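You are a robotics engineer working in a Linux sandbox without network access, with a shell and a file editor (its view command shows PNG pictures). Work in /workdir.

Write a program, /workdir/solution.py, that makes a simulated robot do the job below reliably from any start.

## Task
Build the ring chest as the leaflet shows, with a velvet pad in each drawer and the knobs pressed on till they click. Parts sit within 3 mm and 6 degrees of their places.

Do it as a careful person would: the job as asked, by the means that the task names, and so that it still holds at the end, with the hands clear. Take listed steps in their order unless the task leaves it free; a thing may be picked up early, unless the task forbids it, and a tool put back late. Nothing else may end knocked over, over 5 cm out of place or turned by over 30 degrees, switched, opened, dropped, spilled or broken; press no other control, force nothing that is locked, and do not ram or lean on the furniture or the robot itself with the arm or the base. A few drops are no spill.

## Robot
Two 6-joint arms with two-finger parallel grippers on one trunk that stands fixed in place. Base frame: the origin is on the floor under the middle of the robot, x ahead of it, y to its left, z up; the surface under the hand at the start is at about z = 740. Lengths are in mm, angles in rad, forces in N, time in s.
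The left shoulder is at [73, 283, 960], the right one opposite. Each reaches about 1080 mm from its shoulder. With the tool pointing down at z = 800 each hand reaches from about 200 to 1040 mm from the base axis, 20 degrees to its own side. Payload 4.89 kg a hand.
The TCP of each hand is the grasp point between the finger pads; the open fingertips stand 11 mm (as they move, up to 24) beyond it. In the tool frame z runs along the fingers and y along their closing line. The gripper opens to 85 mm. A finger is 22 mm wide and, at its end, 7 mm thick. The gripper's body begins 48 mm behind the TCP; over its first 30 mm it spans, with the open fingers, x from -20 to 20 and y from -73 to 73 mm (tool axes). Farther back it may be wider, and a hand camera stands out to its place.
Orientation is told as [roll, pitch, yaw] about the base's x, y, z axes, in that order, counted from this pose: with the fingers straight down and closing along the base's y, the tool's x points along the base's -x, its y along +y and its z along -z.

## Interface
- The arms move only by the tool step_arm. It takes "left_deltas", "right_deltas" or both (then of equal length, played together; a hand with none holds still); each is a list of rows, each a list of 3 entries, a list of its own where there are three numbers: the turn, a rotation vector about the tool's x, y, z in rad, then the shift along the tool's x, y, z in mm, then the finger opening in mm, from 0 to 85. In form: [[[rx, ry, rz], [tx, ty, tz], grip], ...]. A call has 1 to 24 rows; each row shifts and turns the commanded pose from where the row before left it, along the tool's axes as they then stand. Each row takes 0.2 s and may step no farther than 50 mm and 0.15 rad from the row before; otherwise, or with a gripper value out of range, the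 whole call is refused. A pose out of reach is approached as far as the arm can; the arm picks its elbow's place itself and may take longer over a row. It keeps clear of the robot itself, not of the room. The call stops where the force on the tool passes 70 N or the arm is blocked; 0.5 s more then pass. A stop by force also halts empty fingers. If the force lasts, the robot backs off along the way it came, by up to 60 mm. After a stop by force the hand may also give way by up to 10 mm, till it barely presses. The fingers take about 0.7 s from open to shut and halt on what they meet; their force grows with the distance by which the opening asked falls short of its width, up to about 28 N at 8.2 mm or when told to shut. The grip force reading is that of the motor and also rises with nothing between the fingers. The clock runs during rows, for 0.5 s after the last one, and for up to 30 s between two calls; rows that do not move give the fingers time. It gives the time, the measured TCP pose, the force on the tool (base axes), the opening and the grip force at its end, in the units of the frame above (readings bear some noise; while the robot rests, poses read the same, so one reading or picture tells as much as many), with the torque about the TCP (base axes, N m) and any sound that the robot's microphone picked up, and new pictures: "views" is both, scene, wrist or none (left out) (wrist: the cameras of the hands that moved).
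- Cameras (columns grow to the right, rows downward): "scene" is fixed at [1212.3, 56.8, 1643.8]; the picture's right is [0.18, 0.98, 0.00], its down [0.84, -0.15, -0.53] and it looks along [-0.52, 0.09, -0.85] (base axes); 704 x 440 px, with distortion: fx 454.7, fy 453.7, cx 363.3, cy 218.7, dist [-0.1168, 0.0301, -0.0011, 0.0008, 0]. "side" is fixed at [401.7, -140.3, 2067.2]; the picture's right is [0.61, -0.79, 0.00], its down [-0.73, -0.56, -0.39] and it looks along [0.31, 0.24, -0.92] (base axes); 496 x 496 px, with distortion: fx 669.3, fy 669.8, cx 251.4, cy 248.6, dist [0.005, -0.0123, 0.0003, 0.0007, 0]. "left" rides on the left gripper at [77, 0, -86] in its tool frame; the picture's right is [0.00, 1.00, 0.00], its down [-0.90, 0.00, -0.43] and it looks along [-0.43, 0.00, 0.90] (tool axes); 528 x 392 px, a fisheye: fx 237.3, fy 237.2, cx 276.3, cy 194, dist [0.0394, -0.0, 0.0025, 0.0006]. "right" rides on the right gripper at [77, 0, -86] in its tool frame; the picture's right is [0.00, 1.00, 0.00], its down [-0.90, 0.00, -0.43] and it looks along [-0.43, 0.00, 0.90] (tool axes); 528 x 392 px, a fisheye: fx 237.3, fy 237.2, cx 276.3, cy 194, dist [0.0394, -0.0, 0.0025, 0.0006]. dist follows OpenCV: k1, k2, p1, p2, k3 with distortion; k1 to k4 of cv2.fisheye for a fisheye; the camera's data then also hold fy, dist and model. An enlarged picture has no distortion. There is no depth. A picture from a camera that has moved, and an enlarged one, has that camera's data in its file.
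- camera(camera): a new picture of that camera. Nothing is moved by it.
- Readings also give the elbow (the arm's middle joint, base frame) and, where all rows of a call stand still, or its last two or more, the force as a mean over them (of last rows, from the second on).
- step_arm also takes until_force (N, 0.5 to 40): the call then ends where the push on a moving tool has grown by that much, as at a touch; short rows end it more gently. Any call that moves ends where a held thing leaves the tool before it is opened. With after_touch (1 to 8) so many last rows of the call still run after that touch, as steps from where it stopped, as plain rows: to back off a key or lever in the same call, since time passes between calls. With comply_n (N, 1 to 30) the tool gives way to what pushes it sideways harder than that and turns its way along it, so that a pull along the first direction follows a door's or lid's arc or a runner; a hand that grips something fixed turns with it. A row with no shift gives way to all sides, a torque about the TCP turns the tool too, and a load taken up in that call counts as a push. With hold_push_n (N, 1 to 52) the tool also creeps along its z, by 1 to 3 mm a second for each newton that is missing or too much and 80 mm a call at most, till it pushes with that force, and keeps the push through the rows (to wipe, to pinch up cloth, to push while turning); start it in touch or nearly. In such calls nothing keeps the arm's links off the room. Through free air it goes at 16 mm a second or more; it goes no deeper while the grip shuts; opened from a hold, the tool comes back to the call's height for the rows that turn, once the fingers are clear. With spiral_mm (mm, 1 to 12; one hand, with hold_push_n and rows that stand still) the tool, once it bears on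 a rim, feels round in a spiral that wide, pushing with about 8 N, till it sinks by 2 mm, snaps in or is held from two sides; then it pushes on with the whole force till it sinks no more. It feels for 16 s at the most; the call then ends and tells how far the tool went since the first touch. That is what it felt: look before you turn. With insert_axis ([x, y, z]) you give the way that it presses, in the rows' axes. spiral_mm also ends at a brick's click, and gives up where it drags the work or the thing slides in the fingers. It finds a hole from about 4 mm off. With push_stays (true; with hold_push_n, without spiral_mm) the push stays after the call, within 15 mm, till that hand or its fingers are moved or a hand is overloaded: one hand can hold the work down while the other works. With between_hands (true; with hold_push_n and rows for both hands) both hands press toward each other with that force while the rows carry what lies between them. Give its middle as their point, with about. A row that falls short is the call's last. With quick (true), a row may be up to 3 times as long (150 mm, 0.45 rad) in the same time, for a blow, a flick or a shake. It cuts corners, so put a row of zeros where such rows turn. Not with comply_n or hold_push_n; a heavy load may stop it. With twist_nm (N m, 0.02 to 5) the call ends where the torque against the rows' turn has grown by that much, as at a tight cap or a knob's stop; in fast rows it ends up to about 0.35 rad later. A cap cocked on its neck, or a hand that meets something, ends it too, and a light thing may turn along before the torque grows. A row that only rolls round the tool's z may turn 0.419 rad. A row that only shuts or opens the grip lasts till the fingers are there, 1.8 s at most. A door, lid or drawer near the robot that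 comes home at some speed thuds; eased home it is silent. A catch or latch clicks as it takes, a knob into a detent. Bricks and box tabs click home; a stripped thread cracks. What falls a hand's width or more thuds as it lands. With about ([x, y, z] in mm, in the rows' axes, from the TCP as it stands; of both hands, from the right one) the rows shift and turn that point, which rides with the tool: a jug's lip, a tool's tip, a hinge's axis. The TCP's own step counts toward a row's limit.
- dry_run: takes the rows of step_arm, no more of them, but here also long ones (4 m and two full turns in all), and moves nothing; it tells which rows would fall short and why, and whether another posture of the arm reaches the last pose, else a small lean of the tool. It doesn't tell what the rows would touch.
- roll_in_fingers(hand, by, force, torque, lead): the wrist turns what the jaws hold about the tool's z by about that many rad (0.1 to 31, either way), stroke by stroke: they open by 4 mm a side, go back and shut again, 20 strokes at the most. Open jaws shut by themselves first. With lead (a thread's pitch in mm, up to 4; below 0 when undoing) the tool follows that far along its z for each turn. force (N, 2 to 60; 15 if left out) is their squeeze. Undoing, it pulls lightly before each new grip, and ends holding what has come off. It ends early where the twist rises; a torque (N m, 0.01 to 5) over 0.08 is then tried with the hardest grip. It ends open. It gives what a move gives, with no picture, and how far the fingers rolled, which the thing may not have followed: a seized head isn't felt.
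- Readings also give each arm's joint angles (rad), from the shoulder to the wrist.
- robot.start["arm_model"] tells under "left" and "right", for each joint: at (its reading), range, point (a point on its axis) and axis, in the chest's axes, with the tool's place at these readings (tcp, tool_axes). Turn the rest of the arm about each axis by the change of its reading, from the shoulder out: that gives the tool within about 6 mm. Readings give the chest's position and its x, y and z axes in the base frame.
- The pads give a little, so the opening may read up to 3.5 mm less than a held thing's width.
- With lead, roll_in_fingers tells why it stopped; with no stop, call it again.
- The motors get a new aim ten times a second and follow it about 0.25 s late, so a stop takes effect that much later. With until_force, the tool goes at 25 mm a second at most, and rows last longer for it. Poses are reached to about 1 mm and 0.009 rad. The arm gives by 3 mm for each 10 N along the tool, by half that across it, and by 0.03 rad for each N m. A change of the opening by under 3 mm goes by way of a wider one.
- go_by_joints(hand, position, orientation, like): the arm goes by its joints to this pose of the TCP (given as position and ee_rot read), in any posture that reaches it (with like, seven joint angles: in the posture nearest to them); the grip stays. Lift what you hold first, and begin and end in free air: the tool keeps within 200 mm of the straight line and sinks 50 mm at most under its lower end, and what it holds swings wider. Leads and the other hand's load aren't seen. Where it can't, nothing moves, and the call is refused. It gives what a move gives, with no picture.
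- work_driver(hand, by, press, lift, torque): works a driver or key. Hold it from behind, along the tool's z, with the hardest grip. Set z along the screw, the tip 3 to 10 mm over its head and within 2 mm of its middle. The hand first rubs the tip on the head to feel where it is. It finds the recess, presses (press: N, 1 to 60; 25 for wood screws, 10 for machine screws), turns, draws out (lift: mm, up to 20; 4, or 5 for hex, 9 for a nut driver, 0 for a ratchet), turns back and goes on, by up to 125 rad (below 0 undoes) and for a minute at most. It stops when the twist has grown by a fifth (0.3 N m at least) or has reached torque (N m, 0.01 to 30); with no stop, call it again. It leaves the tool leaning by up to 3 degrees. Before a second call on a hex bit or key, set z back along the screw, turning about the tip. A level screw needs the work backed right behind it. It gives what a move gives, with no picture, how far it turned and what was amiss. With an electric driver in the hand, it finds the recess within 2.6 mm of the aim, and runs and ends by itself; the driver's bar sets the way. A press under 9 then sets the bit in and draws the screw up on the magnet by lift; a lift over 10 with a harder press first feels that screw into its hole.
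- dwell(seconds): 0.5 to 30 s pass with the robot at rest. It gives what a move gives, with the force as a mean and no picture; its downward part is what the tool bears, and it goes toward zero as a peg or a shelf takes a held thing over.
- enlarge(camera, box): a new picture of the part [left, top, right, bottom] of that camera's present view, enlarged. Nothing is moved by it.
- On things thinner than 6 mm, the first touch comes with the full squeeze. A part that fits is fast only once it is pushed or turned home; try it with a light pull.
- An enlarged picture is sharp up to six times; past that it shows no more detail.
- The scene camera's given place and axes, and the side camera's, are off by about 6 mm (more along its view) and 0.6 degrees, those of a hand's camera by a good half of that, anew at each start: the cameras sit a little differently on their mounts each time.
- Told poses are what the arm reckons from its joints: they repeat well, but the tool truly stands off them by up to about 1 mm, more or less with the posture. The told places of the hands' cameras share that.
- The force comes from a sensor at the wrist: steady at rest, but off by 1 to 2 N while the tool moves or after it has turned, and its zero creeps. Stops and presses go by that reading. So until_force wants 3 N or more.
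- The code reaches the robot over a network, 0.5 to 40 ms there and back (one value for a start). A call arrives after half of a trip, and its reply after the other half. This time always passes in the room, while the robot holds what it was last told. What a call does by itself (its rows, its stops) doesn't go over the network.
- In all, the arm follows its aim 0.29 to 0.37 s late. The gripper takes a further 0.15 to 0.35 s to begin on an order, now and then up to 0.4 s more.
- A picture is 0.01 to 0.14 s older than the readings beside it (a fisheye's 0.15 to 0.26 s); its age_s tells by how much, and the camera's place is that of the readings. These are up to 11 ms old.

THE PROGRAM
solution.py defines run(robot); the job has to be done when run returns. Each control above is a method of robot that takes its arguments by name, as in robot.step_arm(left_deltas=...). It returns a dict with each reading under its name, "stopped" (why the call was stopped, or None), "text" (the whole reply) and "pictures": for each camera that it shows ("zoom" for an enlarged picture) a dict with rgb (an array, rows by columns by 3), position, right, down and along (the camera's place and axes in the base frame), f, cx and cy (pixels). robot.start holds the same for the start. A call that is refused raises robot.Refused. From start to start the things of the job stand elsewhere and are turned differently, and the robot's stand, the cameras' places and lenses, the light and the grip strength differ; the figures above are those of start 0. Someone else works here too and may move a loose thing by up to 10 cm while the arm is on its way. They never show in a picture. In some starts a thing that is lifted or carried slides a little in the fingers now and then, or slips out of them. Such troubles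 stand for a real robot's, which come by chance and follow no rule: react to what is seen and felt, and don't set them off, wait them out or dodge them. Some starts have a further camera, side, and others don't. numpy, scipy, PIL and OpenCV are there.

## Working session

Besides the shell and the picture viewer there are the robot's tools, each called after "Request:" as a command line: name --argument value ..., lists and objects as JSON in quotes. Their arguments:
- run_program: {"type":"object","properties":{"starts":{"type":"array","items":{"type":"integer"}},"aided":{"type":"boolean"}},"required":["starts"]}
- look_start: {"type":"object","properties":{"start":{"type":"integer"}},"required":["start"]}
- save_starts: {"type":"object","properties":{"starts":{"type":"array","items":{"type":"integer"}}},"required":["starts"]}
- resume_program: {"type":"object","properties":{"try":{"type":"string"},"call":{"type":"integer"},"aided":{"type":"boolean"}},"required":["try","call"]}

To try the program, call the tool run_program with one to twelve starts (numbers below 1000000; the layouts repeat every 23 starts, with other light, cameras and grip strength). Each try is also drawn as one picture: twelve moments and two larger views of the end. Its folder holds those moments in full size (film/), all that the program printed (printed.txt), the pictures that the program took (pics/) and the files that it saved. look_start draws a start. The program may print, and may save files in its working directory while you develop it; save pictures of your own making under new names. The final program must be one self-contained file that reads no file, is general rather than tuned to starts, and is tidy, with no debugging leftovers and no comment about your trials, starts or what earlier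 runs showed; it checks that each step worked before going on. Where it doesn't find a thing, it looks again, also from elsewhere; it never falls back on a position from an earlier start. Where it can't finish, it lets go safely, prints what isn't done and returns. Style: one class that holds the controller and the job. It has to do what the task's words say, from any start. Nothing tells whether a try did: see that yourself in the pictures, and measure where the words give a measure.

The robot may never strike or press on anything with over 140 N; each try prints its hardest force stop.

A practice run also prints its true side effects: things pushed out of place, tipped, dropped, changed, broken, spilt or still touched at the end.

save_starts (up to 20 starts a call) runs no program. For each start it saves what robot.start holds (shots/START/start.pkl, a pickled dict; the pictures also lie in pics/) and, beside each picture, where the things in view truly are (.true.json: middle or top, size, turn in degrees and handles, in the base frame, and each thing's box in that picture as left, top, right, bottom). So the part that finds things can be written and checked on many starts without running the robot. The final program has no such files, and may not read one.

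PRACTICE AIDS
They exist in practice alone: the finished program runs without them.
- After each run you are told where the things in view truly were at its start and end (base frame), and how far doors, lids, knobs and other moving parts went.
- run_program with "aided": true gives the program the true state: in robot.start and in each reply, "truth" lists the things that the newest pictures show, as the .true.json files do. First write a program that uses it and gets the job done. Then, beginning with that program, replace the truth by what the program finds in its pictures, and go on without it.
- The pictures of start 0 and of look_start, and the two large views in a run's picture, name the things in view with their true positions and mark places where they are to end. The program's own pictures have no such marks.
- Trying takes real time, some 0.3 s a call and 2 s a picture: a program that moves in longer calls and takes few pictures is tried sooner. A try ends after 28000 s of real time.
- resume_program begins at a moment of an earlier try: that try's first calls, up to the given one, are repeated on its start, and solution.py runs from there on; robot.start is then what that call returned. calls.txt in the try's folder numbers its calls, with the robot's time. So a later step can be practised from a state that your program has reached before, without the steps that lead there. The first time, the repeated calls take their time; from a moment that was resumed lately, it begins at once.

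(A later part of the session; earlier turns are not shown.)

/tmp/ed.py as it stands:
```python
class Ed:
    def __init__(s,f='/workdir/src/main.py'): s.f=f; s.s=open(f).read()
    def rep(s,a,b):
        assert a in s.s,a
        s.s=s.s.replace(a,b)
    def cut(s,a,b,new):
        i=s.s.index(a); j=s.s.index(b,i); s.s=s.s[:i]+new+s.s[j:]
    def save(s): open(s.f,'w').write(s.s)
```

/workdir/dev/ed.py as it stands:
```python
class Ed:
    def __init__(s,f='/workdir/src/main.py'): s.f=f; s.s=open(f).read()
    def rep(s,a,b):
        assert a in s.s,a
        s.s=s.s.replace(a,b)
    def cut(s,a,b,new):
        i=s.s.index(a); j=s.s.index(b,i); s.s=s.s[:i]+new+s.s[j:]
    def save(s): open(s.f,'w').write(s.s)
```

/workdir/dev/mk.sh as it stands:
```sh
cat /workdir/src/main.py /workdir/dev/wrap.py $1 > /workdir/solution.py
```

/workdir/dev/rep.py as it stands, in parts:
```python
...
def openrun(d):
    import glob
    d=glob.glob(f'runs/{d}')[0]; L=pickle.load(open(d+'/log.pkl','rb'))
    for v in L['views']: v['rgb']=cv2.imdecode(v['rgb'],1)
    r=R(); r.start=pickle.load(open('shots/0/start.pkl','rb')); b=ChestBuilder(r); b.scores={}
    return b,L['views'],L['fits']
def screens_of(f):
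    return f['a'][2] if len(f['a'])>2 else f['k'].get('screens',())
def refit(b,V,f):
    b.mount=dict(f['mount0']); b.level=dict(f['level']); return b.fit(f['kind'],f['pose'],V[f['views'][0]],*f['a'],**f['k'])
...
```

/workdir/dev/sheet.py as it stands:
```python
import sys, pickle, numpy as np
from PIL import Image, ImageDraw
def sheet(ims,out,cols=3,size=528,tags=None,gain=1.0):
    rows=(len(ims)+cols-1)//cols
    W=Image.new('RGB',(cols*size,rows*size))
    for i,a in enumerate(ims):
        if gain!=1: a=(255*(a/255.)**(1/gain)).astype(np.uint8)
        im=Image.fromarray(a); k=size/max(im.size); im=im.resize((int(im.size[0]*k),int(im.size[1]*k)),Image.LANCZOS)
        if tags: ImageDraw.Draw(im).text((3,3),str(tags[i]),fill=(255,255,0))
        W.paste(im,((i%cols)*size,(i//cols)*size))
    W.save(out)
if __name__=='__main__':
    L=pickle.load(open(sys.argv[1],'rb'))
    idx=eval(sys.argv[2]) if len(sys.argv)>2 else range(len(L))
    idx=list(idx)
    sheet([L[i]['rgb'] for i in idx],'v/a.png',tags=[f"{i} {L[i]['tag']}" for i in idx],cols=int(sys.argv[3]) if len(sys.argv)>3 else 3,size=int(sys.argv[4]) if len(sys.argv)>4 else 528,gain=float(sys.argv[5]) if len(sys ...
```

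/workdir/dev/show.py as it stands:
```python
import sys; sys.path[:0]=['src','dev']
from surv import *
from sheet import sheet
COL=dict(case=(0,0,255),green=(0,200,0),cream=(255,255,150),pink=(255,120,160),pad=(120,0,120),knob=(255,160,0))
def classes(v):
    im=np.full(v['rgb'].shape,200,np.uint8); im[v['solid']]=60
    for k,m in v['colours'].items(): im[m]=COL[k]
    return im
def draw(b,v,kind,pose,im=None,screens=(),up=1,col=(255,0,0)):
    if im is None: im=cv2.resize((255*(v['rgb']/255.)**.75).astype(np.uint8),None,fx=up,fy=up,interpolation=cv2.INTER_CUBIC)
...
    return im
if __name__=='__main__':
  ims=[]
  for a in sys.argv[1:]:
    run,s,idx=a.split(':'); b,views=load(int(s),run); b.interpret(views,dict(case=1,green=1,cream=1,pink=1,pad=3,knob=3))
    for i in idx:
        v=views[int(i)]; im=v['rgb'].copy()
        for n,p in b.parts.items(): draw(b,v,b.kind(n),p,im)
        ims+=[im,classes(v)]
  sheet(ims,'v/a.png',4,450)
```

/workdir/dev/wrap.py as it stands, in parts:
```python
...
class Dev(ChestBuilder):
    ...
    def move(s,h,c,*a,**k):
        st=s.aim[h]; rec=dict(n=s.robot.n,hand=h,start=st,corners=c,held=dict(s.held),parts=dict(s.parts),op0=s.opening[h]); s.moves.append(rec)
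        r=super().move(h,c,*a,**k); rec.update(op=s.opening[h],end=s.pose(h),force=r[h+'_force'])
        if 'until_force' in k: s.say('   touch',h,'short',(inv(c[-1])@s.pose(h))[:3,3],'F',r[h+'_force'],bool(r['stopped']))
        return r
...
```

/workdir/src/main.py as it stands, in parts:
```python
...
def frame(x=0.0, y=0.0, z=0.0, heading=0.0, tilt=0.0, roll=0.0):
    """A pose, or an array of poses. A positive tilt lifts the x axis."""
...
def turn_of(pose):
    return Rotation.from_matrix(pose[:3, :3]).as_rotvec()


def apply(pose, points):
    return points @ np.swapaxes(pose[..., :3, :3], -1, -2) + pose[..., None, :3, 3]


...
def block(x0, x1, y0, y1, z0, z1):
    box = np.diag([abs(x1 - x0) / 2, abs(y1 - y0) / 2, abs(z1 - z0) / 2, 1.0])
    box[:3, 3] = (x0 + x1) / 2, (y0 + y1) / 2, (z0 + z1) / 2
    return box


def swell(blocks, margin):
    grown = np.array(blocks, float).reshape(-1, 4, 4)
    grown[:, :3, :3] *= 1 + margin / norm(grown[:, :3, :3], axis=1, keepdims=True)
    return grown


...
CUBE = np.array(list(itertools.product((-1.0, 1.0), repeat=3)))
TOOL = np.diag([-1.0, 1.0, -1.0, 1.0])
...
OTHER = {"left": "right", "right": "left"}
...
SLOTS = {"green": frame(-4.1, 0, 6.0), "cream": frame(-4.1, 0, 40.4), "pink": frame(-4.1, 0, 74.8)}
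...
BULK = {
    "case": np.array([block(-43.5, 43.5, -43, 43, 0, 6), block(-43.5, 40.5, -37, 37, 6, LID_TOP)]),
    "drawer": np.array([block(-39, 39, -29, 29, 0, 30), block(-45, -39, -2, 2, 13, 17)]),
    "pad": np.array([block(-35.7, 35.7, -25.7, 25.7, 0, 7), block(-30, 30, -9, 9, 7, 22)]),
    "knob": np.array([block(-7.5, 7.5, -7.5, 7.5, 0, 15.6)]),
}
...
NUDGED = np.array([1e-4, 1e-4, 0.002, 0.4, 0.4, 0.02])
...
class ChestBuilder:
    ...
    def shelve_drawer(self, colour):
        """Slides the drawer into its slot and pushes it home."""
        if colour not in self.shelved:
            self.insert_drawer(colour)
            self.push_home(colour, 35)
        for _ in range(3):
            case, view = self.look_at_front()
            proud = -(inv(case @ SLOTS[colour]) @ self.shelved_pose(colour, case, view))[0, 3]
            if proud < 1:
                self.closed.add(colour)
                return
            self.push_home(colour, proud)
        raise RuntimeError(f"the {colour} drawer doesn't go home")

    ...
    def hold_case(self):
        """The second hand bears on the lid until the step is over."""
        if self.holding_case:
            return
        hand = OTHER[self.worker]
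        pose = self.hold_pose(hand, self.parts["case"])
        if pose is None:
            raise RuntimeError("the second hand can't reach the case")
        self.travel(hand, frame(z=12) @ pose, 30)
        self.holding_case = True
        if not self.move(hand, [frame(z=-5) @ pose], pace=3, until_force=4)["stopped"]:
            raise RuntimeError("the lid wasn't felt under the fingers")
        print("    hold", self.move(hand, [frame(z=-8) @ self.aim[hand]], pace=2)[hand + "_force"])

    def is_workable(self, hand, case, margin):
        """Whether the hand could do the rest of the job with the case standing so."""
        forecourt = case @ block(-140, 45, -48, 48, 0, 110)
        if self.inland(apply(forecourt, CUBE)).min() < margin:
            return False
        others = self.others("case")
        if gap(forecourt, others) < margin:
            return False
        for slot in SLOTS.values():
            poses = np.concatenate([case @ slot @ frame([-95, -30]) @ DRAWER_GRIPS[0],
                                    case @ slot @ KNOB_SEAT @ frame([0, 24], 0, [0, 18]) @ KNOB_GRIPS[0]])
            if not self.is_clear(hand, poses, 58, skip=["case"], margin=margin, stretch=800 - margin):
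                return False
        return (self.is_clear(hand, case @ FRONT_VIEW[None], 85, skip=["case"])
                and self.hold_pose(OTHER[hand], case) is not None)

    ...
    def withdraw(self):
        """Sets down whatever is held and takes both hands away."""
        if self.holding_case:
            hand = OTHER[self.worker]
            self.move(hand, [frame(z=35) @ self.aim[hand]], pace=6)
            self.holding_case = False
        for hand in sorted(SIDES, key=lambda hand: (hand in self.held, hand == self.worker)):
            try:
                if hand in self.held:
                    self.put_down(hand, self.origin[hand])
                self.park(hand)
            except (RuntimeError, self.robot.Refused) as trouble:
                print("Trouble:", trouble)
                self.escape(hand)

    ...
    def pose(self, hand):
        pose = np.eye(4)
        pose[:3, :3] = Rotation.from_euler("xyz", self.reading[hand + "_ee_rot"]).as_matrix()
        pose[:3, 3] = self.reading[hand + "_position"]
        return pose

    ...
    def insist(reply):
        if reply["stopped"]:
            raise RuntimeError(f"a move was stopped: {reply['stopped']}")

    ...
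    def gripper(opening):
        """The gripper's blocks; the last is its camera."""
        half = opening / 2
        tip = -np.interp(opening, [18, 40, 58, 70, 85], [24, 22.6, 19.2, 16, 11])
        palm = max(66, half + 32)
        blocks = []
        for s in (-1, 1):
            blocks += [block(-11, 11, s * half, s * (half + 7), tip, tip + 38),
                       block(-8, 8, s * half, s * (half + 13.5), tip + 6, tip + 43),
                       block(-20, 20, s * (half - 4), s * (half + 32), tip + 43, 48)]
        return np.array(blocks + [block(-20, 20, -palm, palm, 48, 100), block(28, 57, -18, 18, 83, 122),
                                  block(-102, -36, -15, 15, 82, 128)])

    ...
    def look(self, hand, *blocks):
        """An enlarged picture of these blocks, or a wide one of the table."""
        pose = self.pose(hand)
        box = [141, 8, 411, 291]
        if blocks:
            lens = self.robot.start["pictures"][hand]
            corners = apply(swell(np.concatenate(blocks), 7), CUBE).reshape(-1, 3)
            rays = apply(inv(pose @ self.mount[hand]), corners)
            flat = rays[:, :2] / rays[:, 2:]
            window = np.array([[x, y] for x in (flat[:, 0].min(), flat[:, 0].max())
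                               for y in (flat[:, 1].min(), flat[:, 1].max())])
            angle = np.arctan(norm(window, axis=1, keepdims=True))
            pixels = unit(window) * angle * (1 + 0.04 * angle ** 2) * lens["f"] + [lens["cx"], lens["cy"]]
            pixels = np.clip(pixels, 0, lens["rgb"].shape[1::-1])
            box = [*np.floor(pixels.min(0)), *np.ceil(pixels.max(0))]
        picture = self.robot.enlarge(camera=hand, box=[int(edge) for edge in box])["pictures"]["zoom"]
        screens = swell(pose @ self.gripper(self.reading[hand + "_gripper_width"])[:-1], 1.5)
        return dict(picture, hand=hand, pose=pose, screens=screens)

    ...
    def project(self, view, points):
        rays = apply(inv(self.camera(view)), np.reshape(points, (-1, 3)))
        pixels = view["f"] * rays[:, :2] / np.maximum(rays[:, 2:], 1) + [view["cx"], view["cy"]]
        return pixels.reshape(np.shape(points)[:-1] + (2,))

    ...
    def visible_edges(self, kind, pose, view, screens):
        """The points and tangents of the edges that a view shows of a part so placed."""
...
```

View /workdir/v/a.png

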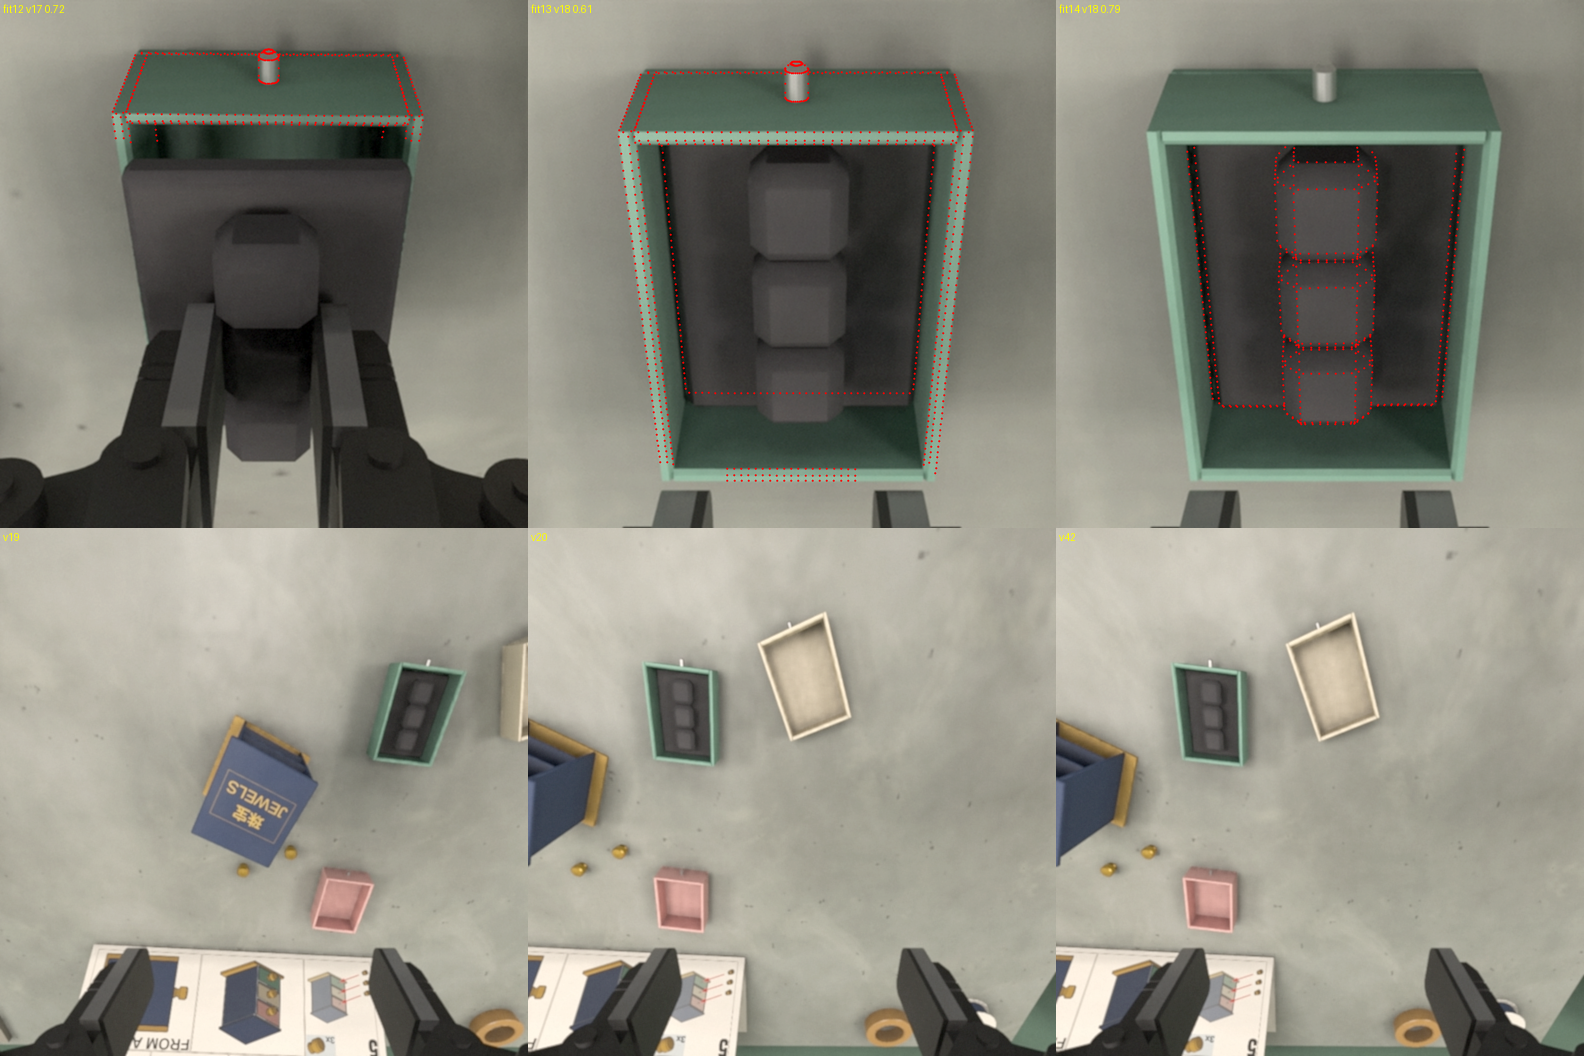

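```bash
cd /workdir && sed -n 14,23p runs/016_start8/printed.txt | cut -c1-170;  sed -n 53,72p runs/016_start8/printed.txt | cut -c1-170; python3 dev/rep.py '016*' 11 23 48 52
```

```text
#38 t=76.1 pick left pad 2 [882.37  30.48 774.57  14.1   12.     0.  ]
#41 t=88.5   fit10 pad [16] match 0.84 d [1.66 0.95 0.27] [-0.   -0.   -0.24]
#43 t=91.8    touch left short [0.44 0.39 0.32] F [0.5, -0.4, -0.3] False
    width 18.2
#48 t=104.0   fit11 pad [17] match 0.58 d [-7.88  0.38 -3.06] [ 0.24  0.22 -0.69]
#48 t=104.0   fit12 drawer [17] match 0.54 d [-2.08  0.06  0.05] [ 0.  -0.  -0.6]
      miss [-0.35  0.51 -0.84] [ 0.05  0.16 -0.14]
      miss [-0.56 -0.42 -0.64] [0.05 0.16 0.37]
      miss [ 0.17 -0.13 -0.96] [ 0.15 -0.03 -0.  ]
      miss [-0.7  -0.15 -0.12] [-0.2   0.52 -0.2 ]
    width 58.1
#111 t=250.0    touch right short [ 1.44 -0.49  3.93] F [0.0, 0.5, 1.3] True
    hold [-1.2, 0.0, 11.0]
#113 t=252.1   fit22 drawer [31] match 0.86 d [-0.58  0.01 -2.3 ] [-0.73  3.11 -0.19]
#113 t=252.1   fit23 case [31] match 0.81 d [-0.91  0.01 -0.01] [-0. -0. -0.]
      miss [ 0.1   0.26 -0.  ] [0.17 0.3  0.21]
      miss [ 0.17 -0.32 -0.07] [-0.   -0.38 -0.46]
      miss [ 0.09 -0.18 -0.41] [-0.19  0.04  0.04]
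      miss [ 0.2   0.05 -0.1 ] [0.31 0.23 0.06]
      miss [-0.76  0.24  0.24] [-0.14  0.14  0.04]
#118 t=265.8   settled 5 [ 0.79  0.13 -0.24] [ 0.18 -0.06 -0.04]
#119 t=269.3    touch left short [ 0.28 -0.    0.15] F [-0.3, -0.1, -0.5] False
#123 t=277.9    touch left short [-1.88 -0.31  1.36] F [-0.8, -0.3, -0.7] True
#126 t=281.2   fit24 case [32] match 0.99 d [ 1.99 -0.18 -0.49] [-0.01 -0.18  0.05]
#126 t=281.2   fit25 drawer [32] match 0.57 d [ 0.1  -0.03 -0.1 ] [ 0.    0.   -0.03]
#126 t=281.2   in slot [-1.8  -0.21 -0.12]
#128 t=287.6    touch left short [-0.98  0.22  0.23] F [-1.6, 1.6, -0.4] False
#131 t=291.0   fit26 case [33] match 0.90 d [ 1.64  0.12 -0.02] [-0.05  0.15 -0.24]
#131 t=291.0   fit27 drawer [33] match 0.75 d [-0.2  -0.01  0.18] [-0.  0. -0.]
#131 t=291.0   in slot [ 0.79 -0.27  0.26]
```

View /workdir/v/a.png

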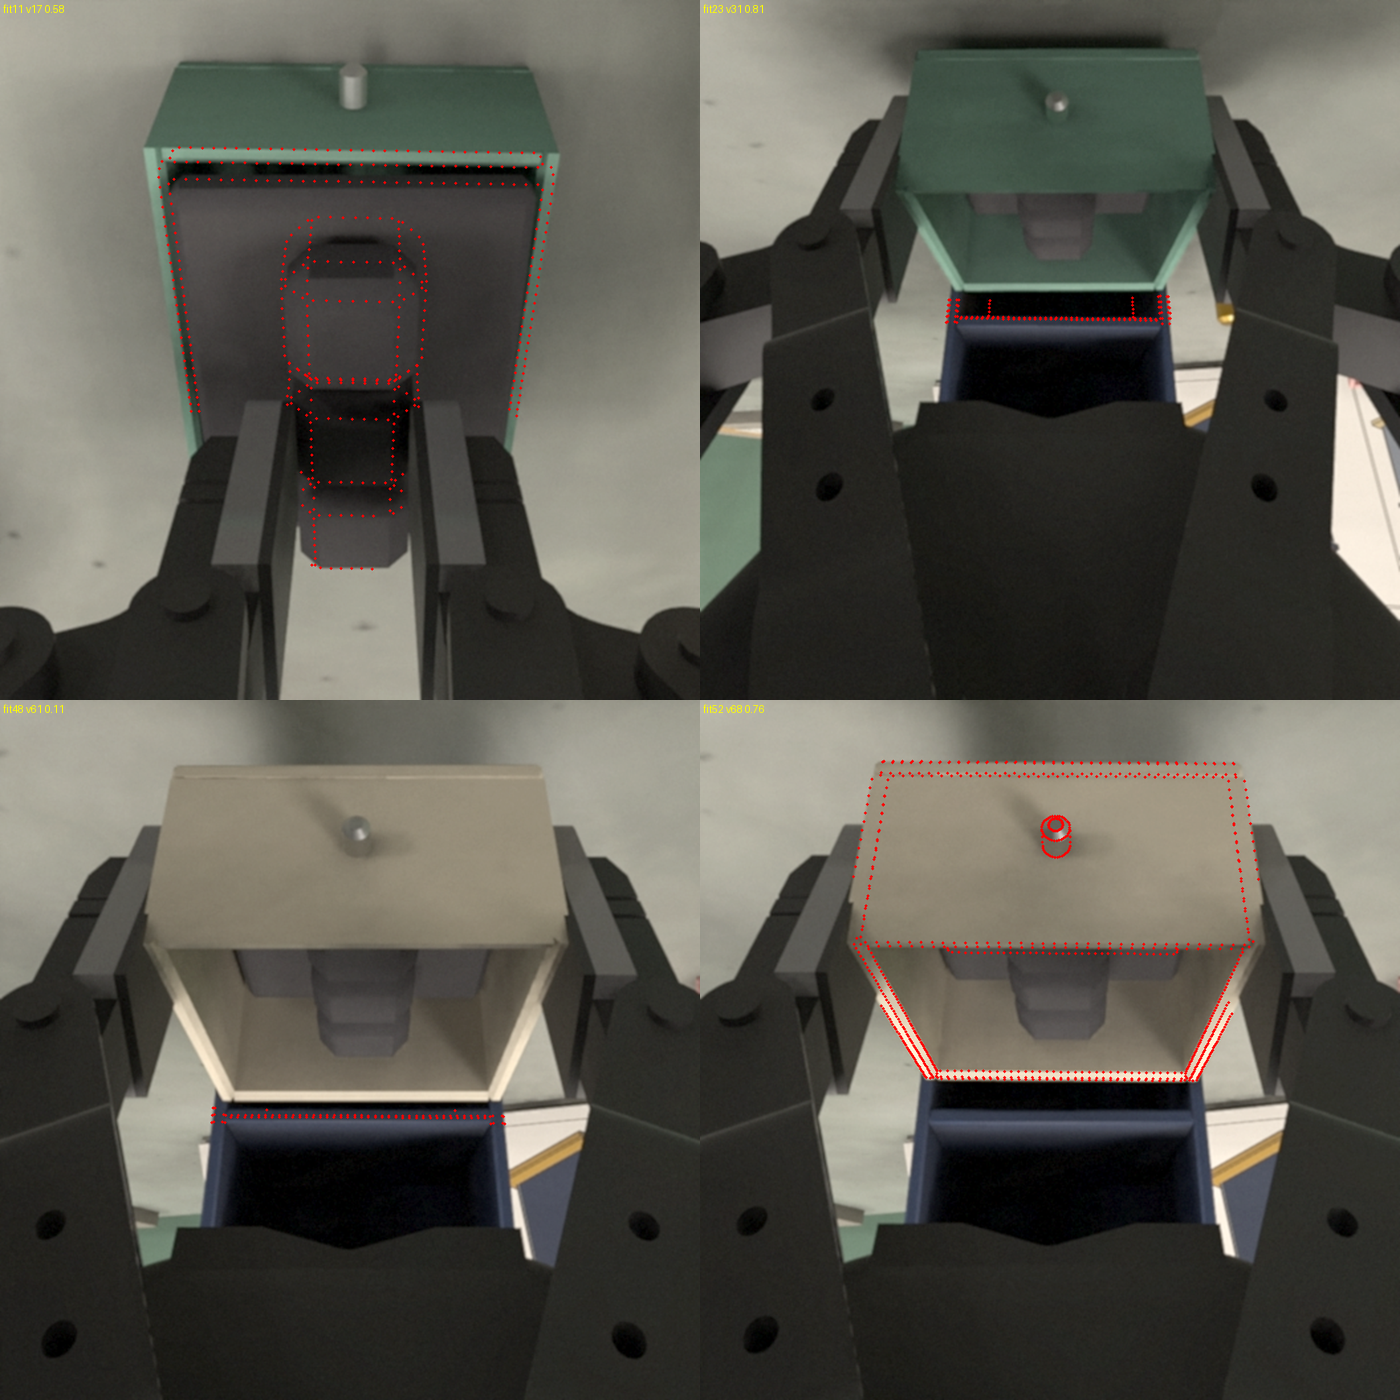

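```bash
cd /workdir && cat > /tmp/t.py <<'E'
import sys; sys.path[:0]=['src','dev']
from rep import *
b,V,F=openrun('016*'); b.mount=F[23]['mount']
ims=[]
for i in (31,17):
    v=V[i]; im=cv2.resize((255*(v['rgb']/255.)**.6).astype(np.uint8),None,fx=2,fy=2)
    for k,c in enumerate(apply(v['screens'],CUBE)):
        o=(b.project(v,c)*2).astype(np.int32); cv2.polylines(im,[cv2.convexHull(o)],True,(255,0,0),1)
    for z in (55,60,65,70,75):
        o=(b.project(v,apply(v['pose'],np.array([[-20,-20.,z],[-20,20,z]])))*2).astype(int); cv2.line(im,tuple(o[0]),tuple(o[1]),(0,255,0),1); cv2.putText(im,str(z),tuple(o[1]),0,.4,(0,255,0))
    ims.append(im)
sheet(ims,'v/a.png',2,800,['a','b'])
E
python3 /tmp/t.py
```

```text
(no output)
```

View /workdir/v/a.png

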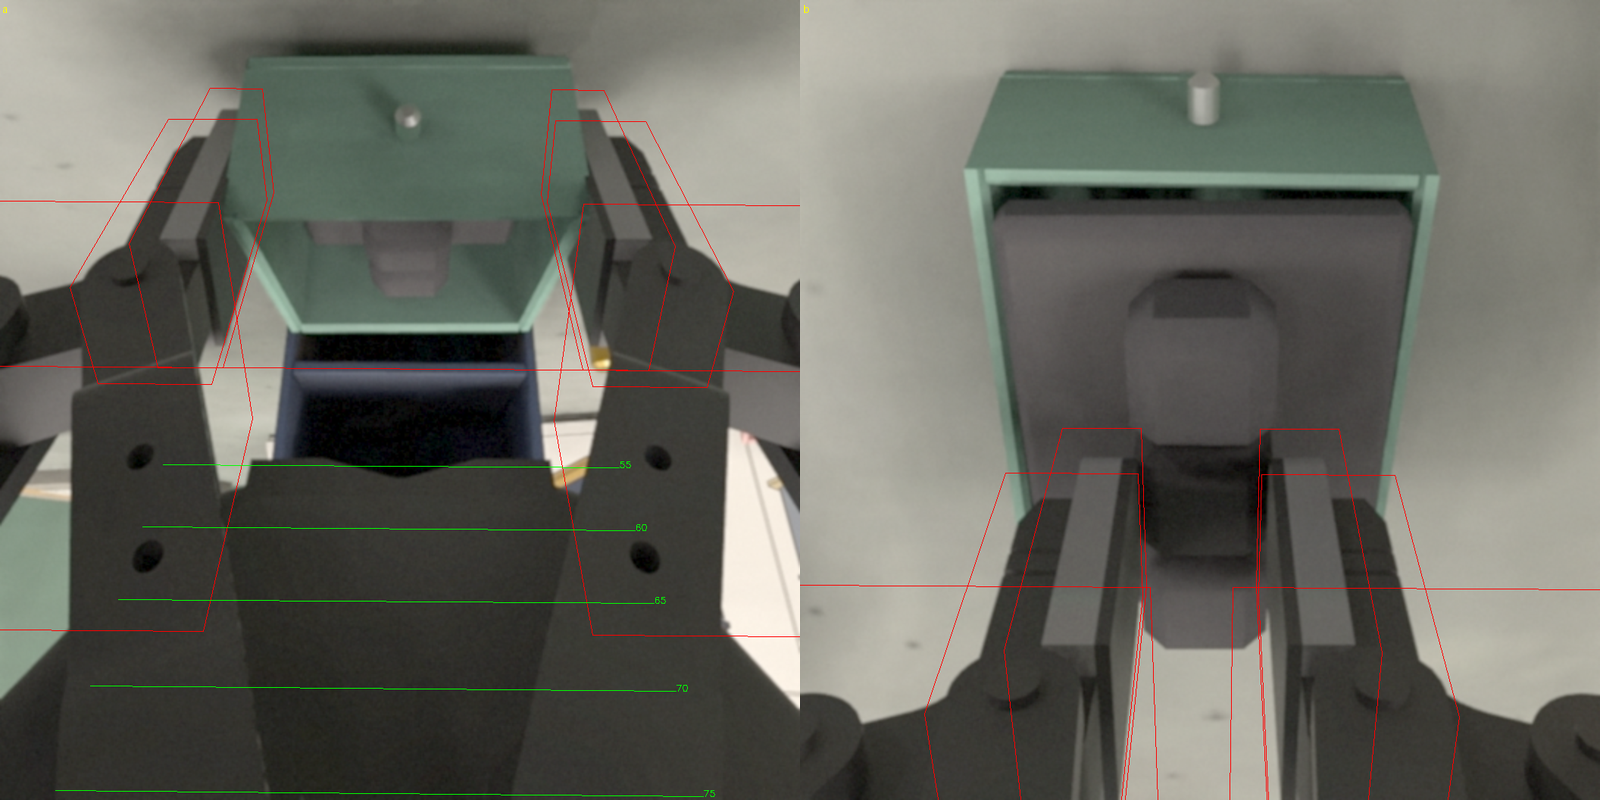

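```bash
cd /workdir && cat > /tmp/e.py <<'E'
import sys; sys.path.insert(0,'dev')
from ed import Ed
e=Ed()
e.rep("block(-20, 20, s * (half - 4), s * (half + 32), tip + 43, 48)]","block(-20, 20, s * half, s * (half + 32), tip + 45, 55)]")
e.rep("block(-20, 20, -palm, palm, 48, 100)","block(-20, 20, -palm, palm, 55, 100)")
e.rep('''[:-1], 1.5)
        return dict(picture''','''[:-1], 1)
        return dict(picture''')
e.cut('''        if not self.move(hand, [frame(z=-5) @ pose]''','''    def is_workable''','''        if not self.move(hand, [frame(z=-5) @ pose], pace=3, until_force=4)["stopped"]:
            raise RuntimeError("the lid wasn't felt under the fingers")
        down = (pose @ TOOL)[2, :3] * -1
        reply = self.move(hand, [], rest=15, hold_push_n=30, push_stays=True, insert_axis=down.tolist())
        print("    hold", reply[hand + "_force"], self.pose(hand)[:3, 3] - pose[:3, 3])

''')
e.rep('''            self.move(hand, [frame(z=35) @ self.aim[hand]], pace=6)
            self.holding_case = False''','''            self.move(hand, [frame(z=40) @ self.aim[hand]], pace=6)
            self.aim[hand] = self.pose(hand)
            self.holding_case = False''')
e.rep("if proud < 1:","if proud < 2:")
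e.save()
w=Ed('dev/wrap.py')
w.rep("bool(r['stopped']))","bool(r['stopped']),r[OTHER[h]+'_force'] if s.holding_case else '')")
w.save()
E
python3 /tmp/e.py && sh dev/mk.sh && python3 - <<'E'
import sys; sys.path[:0]=['/workdir/src','/workdir/dev']
import os; os.chdir('/workdir')
from rep import *
b,V,F=openrun('016*')
for i in (23,38,43,48,53):
    f=F[i]; v=V[f['views'][0]]; v['screens']=swell(v['pose']@b.gripper(58.1)[:-1],1); o=refit(b,V,f); print(o[1],(inv(f['pose'])@o[0])[:3,3])
E
grep -n "=====" runs/016_start8/printed.txt
```

```text
0.5546875 [-0.92 -0.05 -0.01]
0.24347826086956523 [-0.2   0.27 -0.  ]
0.23008849557522124 [-0.19 -0.03 -0.  ]
0.23684210526315788 [0.49 0.09 0.  ]
0.2578125 [ 0.07  0.13 -0.  ]
13:#38 t=76.1 ===== the pad in the green drawer 80
31:#70 t=155.8 ===== the pad in the green drawer 165
48:#99 t=221.1 ===== the green drawer in the case 232
74:#143 t=318.0 ===== the pad in the cream drawer 344
91:#172 t=382.6 ===== the cream drawer in the case 411
105:#202 t=452.3 ===== the cream drawer in the case 486
119:#232 t=520.8 ===== the cream drawer in the case 553
133:#262 t=589.1 ===== the cream drawer in the case 612
```

```bash
cd /workdir && cat > /tmp/t.py <<'E'
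import sys; sys.path[:0]=['src','dev']
from rep import *
b,V,F=openrun('016*'); ims=[]
for i in (23,48):
    f=F[i]; v=V[f['views'][0]]; v['screens']=swell(v['pose']@b.gripper(58.1)[:-1],1); o=refit(b,V,f)
    im=draw(b,v,'case',o[0],screens=screens_of(f),up=4); h,w=im.shape[:2]
    p=b.project(v,b.visible_edges('case',o[0],v,screens_of(f))[0]).mean(0)*4
    x,y=p.astype(int); ims.append(im[y-400:y+400,x-400:x+400])
sheet(ims,'v/a.png',2,800,['a','b'])
E
python3 /tmp/t.py; cat dev/show.py | head -20
```

```text
import sys; sys.path[:0]=['src','dev']
from surv import *
from sheet import sheet
COL=dict(case=(0,0,255),green=(0,200,0),cream=(255,255,150),pink=(255,120,160),pad=(120,0,120),knob=(255,160,0))
def classes(v):
    im=np.full(v['rgb'].shape,200,np.uint8); im[v['solid']]=60
    for k,m in v['colours'].items(): im[m]=COL[k]
    return im
def draw(b,v,kind,pose,im=None,screens=(),up=1,col=(255,0,0)):
    if im is None: im=cv2.resize((255*(v['rgb']/255.)**.75).astype(np.uint8),None,fx=up,fy=up,interpolation=cv2.INTER_CUBIC)
    P=b.visible_edges(kind,pose,v,screens)[0]
    for u in ((b.project(v,P)+.5)*up-.5).round().astype(int): cv2.circle(im,tuple(map(int,u)),0 if up<2 else 2,col,-1)
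    return im
if __name__=='__main__':
  ims=[]
  for a in sys.argv[1:]:
    run,s,idx=a.split(':'); b,views=load(int(s),run); b.interpret(views,dict(case=1,green=1,cream=1,pink=1,pad=3,knob=3))
    for i in idx:
        v=views[int(i)]; im=v['rgb'].copy()
        for n,p in b.parts.items(): draw(b,v,b.kind(n),p,im)
```

View /workdir/v/a.png

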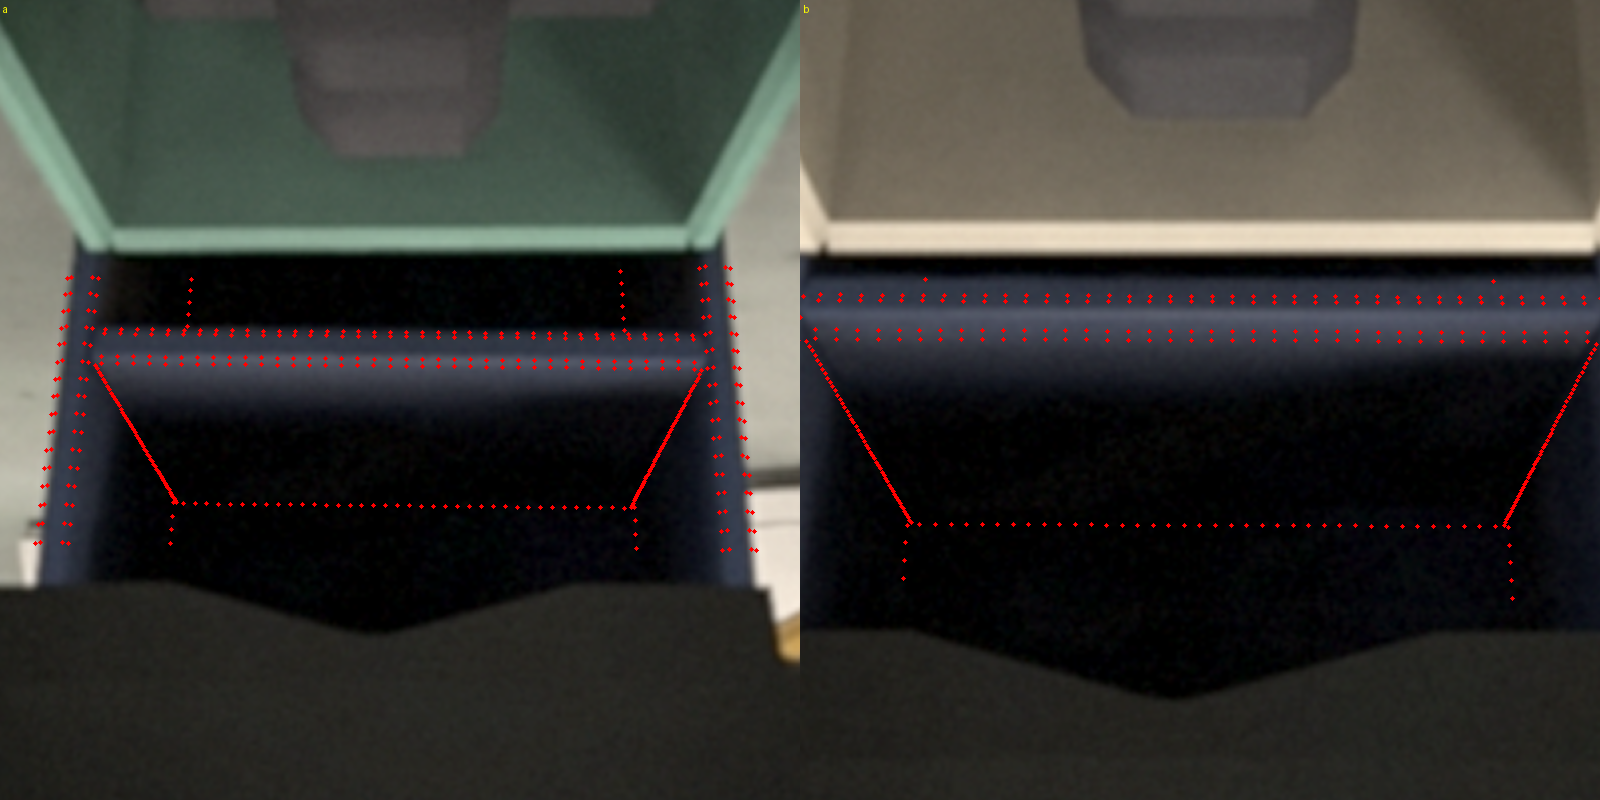

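```bash
cd /workdir && cat > /tmp/e.py <<'E'
import sys; sys.path.insert(0,'dev')
from ed import Ed
e=Ed()
e.rep("NUDGED = np.array([1e-4, 1e-4, 0.002, 0.4, 0.4, 0.02])","NUDGED = np.array([1e-4, 1e-4, 0.004, 3, 3, 0.02])")
e.rep('''        if name == "case":
            blocks += [self.parts[name] @ SLOTS[colour] @ BULK["drawer"]''','''        if name == "case":
            blocks.append(self.parts[name] @ block(-40, 34, -28.8, 28.8, 7, 105)[None])
            blocks += [self.parts[name] @ SLOTS[colour] @ BULK["drawer"]''')
e.rep('''        self.insist(self.move(hand, [frame(*back) @ aim''','') if 0 else None
e.rep("PATIENCE = 5","PATIENCE = 6")
e.save()
E
python3 /tmp/e.py && sh dev/mk.sh && python3 - <<'E'
import sys; sys.path[:0]=['/workdir/src','/workdir/dev']
import os; os.chdir('/workdir')
from rep import *
b,V,F=openrun('016*')
for i in (23,38,43,48,53):
    f=F[i]; v=V[f['views'][0]]; v['screens']=swell(v['pose']@b.gripper(58.1)[:-1],1); f['a']=(NUDGED,4,np.concatenate([f['a'][2],swell(f['pose']@block(-40, 34, -28.8, 28.8, 7, 105),1.5)])); o=refit(b,V,f); d=inv(f['pose'])@o[0]; print(o[1],d[:3,3],np.degrees(turn_of(d)))
E
cat > /tmp/r.py <<'E'
RESUME=('016_start8',172)
E
sh dev/mk.sh /tmp/r.py
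```

```text
0.9859154929577465 [-1.77 -0.03 -0.  ] [ 0. -0.  0.]
0.7846153846153846 [-4.55  1.36  0.01] [-0.  0.  0.]
0.6428571428571429 [-4.69  1.09  0.01] [-0.   -0.    0.03]
0.5517241379310345 [-6.34  1.39  0.02] [-0.    0.    0.04]
0.8169014084507042 [-5.13  1.34  0.01] [-0.    0.    0.03]
```

Request:
resume_program --try "016_start8" --call 172

```text
start 8: the program ran to its end; ended at 887 s after 216 calls; force stops 0; side effects: none; picture: runs/017_start8/film.png
truly, at the start (base frame, mm): ring chest case middle [790.0, 179.0, 796.0], turned -117.0 degrees; ring drawer middle [728.0, 328.0, 755.0], turned -96.0 degrees; velvet ring pad middle [702.0, -166.0, 751.0], turned -12.0 degrees; ring drawer middle [701.0, 441.0, 755.0], turned -70.0 degrees; velvet ring pad middle [850.0, -167.0, 751.0], turned -95.0 degrees; ring drawer middle [941.0, 288.0, 755.0], turned -98.0 degrees; velvet ring pad middle [887.0, 32.0, 751.0], turned -76.0 degrees; brass drawer knob middle [878.0, 221.0, 748.0], turned 27.0 degrees; brass drawer knob middle [632.0, -45.0, 748.0], turned 92.0 degrees; brass drawer knob middle [903.0, 163.0, 748.0], turned 83.0 degrees
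truly, at the end (base frame, mm): ring chest case middle [801.0, 177.0, 796.0], turned -117.0 degrees; ring drawer middle [795.0, 180.0, 761.0], turned -117.0 degrees; velvet ring pad middle [705.0, 441.0, 754.0], turned -69.0 degrees; ring drawer middle [703.0, 440.0, 755.0], turned -69.0 degrees; velvet ring pad middle [850.0, -167.0, 751.0], turned -95.0 degrees; ring drawer middle [941.0, 288.0, 755.0], turned -98.0 degrees; velvet ring pad middle [797.0, 178.0, 760.0], turned -116.0 degrees; brass drawer knob middle [878.0, 221.0, 748.0], turned 27.0 degrees; brass drawer knob middle [632.0, -45.0, 748.0], turned 92.0 degrees; brass drawer knob middle [903.0, 163.0, 748.0], turned 83.0 degrees
0.  ] [ 0. -0. -0.]
      miss [-0.05 -0.21 -0.17] [ 0.21  0.29 -0.27]
      miss [-0.06  0.02  0.43] [-0.08 -0.27  0.36]
      miss [ 0.18 -0.15 -0.28] [-0.07 -0.02 -0.32]
      miss [-0.33  0.18  0.29] [ 0.14 -0.06  0.01]
      miss [ 0.17  0.27 -0.16] [-0.14 -0.05  0.06]
#341 t=777.1   settled 5 [-0.03 -0.32  0.15] [ 0.1   0.11 -0.06]
#342 t=778.3    touch left short [-39.32  -0.71  18.35] F [0.2, -0.5, -0.2] True [-1.7, -1.2, 28.7]
Trouble: the cream drawer met something on its way in
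   #344 t=781.1 step_arm STOP stopped in row 4 (right hand): the held thing left the tool; the commanded pose is now the measured one
#346 t=787.7 put left [704.93 442.58 740.94  21.16   0.     0.  ]
#348 t=795.0    touch left short [0.61 0.03 0.34] F [-0.3, -0.5, 3.2] False 
#360 t=815.6 survey [31, 34] case(801,177,-27) cream(706,441,21) pink(943,287,-8) pad0(851,-167,-5) knob0(902,161,0) knob1(879,221,-1) knob2(634,-47,-0) min 0.72 {'cream'}
#360 t=815.6 ===== the cream drawer in the case 447
#362 t=821.1   fit25 case [35] match 0.92 d [0.09 0.13 0.35] [-0.08 -0.11  0.1 ]
#362 t=821.1 pick left cream [680.46 431.2  765.46  21.45  25.    -0.  ]
#365 t=827.2   fit26 drawer [36] match 0.84 d [0.12 1.45 0.12] [-0.   -0.    0.03]
#367 t=830.8    touch left short [-0.17  0.11  0.15] F [0.6, 0.4, 0.7] False 
    width 58.1
#372 t=846.0    touch right short [ 1.83 -0.82  4.31] F [0.1, -0.2, 1.6] True [-1.4, 1.1, 2.5]
    hold [-3.7, -4.1, 30.3] [ 1.39 -0.54 -3.72]
#374 t=849.7   fit27 drawer [37] match 0.79 d [ 0.13  0.19 -0.33] [-0.22 -0.05 -0.14]
#374 t=849.7   fit28 case [37] match 1.00 d [ 0.47  0.24 -0.  ] [-0.   -0.    0.02]
      miss [-0.01  0.3  -1.08] [ 0.07 -0.18 -0.07]
      miss [ 0.85 -0.53  0.4 ] [ 0.05 -0.11 -0.09]
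      miss [-0.01  0.26  0.14] [ 0.    0.04 -0.09]
      miss [-0.36 -0.11 -0.11] [ 0.06  0.14 -0.09]
      miss [-0.01 -0.25 -0.15] [-0.05 -0.19 -0.06]
#379 t=863.4   settled 5 [-0.11  0.23  0.15] [-0.04  0.19  0.06]
#380 t=864.5    touch left short [-39.73  -0.07  18.95] F [-0.2, 0.0, 0.1] True [-0.6, -2.5, 28.6]
Trouble: the cream drawer met something on its way in
#383 t=873.5 put left [705.26 442.51 740.64  21.49   0.    -0.  ]
#385 t=880.9    touch left short [ 0.89 -0.55  0.59] F [1.3, -0.3, 3.2] False 
Not done: the cream drawer in the case
Not done: the pad in the pink drawer
Not done: the pink drawer in the case
Not done: the knob on the green drawer
Not done: the knob on the cream drawer
Not done: the knob on the pink drawer
END 2 1 0 511
```

```bash
cd /workdir && grep -E "case \[|drawer \[|hold|touch|Trouble|STOP" runs/017_start8/printed.txt | cut -c1-150 | head -40; python3 dev/rep.py '017*' 0 3 25 28
```

```text
#174 t=386.1   fit0 case [0] match 0.94 d [-0.14  0.    0.29] [-0.15 -0.13  0.02]
#177 t=392.2   fit1 drawer [1] match 0.83 d [ 0.21  1.15 -0.03] [-0.   -0.    0.05]
#179 t=395.6    touch left short [ 0.26 -0.23  0.22] F [0.0, 0.4, -0.5] False 
#184 t=410.9    touch right short [ 1.41 -0.99  4.35] F [0.1, 0.2, 1.1] True [-2.3, 1.0, 1.2]
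    hold [-0.6, 0.2, 29.4] [ 0.88 -1.15 -3.55]
#186 t=414.6   fit2 drawer [2] match 0.76 d [-0.24  0.22 -0.39] [-0.24  0.2  -0.03]
#186 t=414.6   fit3 case [2] match 0.96 d [0.75 0.15 0.  ] [0. 0. 0.]
#192 t=430.6    touch left short [-39.78  -0.89  19.27] F [0.6, 0.7, -0.6] True [-1.1, -0.3, 29.1]
Trouble: the cream drawer met something on its way in
#197 t=447.0    touch left short [ 1.16 -0.39  0.69] F [-0.1, -0.3, 3.1] False 
#211 t=473.5   fit5 case [7] match 0.98 d [-0.22  0.4   0.1 ] [-0.1  -0.14  0.2 ]
#214 t=479.5   fit6 drawer [8] match 0.85 d [-2.24  0.05  0.31] [ 0.   -0.    2.63]
#216 t=483.1    touch left short [-0.03 -0.   -0.35] F [-0.6, 0.1, 0.0] False 
#221 t=498.3    touch right short [2.28 0.13 4.27] F [-0.2, -0.1, 0.7] True [-2.4, 1.4, 2.1]
    hold [-4.4, -2.4, 29.9] [ 0.34  0.07 -3.57]
#223 t=502.0   fit7 drawer [9] match 0.75 d [-0.02  0.19  0.05] [-0.22 -0.2  -0.11]
#223 t=502.0   fit8 case [9] match 1.00 d [ 0.33  0.18 -0.  ] [-0.   -0.    0.01]
#229 t=516.8    touch left short [-39.81   0.31  19.23] F [0.0, 0.1, -1.2] True [-1.3, -2.8, 30.2]
Trouble: the cream drawer met something on its way in
   #231 t=519.4 step_arm STOP stopped in row 4 (right hand): the held thing left the tool; the commanded pose is now the measured one
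#235 t=533.4    touch left short [0.36 0.28 1.07] F [-0.1, 0.4, 1.0] False 
#249 t=559.5   fit10 case [14] match 0.94 d [-0.19  0.18  0.23] [-0.12 -0.1   0.08]
#252 t=565.6   fit11 drawer [15] match 0.82 d [-0.28  1.19  0.21] [-0.   -0.    0.05]
#254 t=569.2    touch left short [ 0.42 -0.01  0.32] F [0.2, -0.1, 0.1] False 
#259 t=584.4    touch right short [ 1.23 -0.6   4.49] F [0.1, -0.3, 0.7] True [-2.2, 0.6, 2.1]
    hold [-4.5, -2.7, 30.3] [ 0.96 -1.1  -3.6 ]
#261 t=588.1   fit12 drawer [16] match 0.76 d [0.15 0.19 0.23] [-0.19 -0.26 -0.14]
#261 t=588.1   fit13 case [16] match 1.00 d [ 0.46 -0.09 -0.  ] [ 0.   -0.    0.01]
#267 t=604.0    touch left short [-39.7    0.09  19.66] F [0.5, 0.4, 0.1] True [-3.7, -2.6, 30.9]
Trouble: the cream drawer met something on its way in
#272 t=620.4    touch left short [0.9  0.01 0.55] F [0.2, 0.5, 2.0] False 
#286 t=646.5   fit15 case [21] match 0.98 d [-0.21  0.    0.22] [-0.13 -0.15  0.14]
#289 t=652.6   fit16 drawer [22] match 0.84 d [-0.2   0.49  0.28] [-0.   -0.    0.32]
#291 t=655.9    touch left short [-0.1   0.1  -0.39] F [0.1, -0.3, -0.3] False 
#296 t=671.4    touch right short [ 1.9  -0.56  3.99] F [0.3, -0.1, 0.9] True [-1.8, 0.0, 1.4]
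    hold [-4.1, -2.1, 30.8] [ 0.97 -0.5  -3.78]
#298 t=675.1   fit17 drawer [23] match 0.85 d [-0.73  0.41 -4.03] [-0.14  5.76  0.47]
#298 t=675.1   fit18 case [23] match 1.00 d [ 0.2   0.28 -0.  ] [ 0.   -0.    0.02]
#304 t=690.8    touch left short [-36.87  -1.2   22.75] F [-0.3, -0.2, -0.1] True [-3.1, -1.8, 30.3]
Trouble: the cream drawer met something on its way in
```

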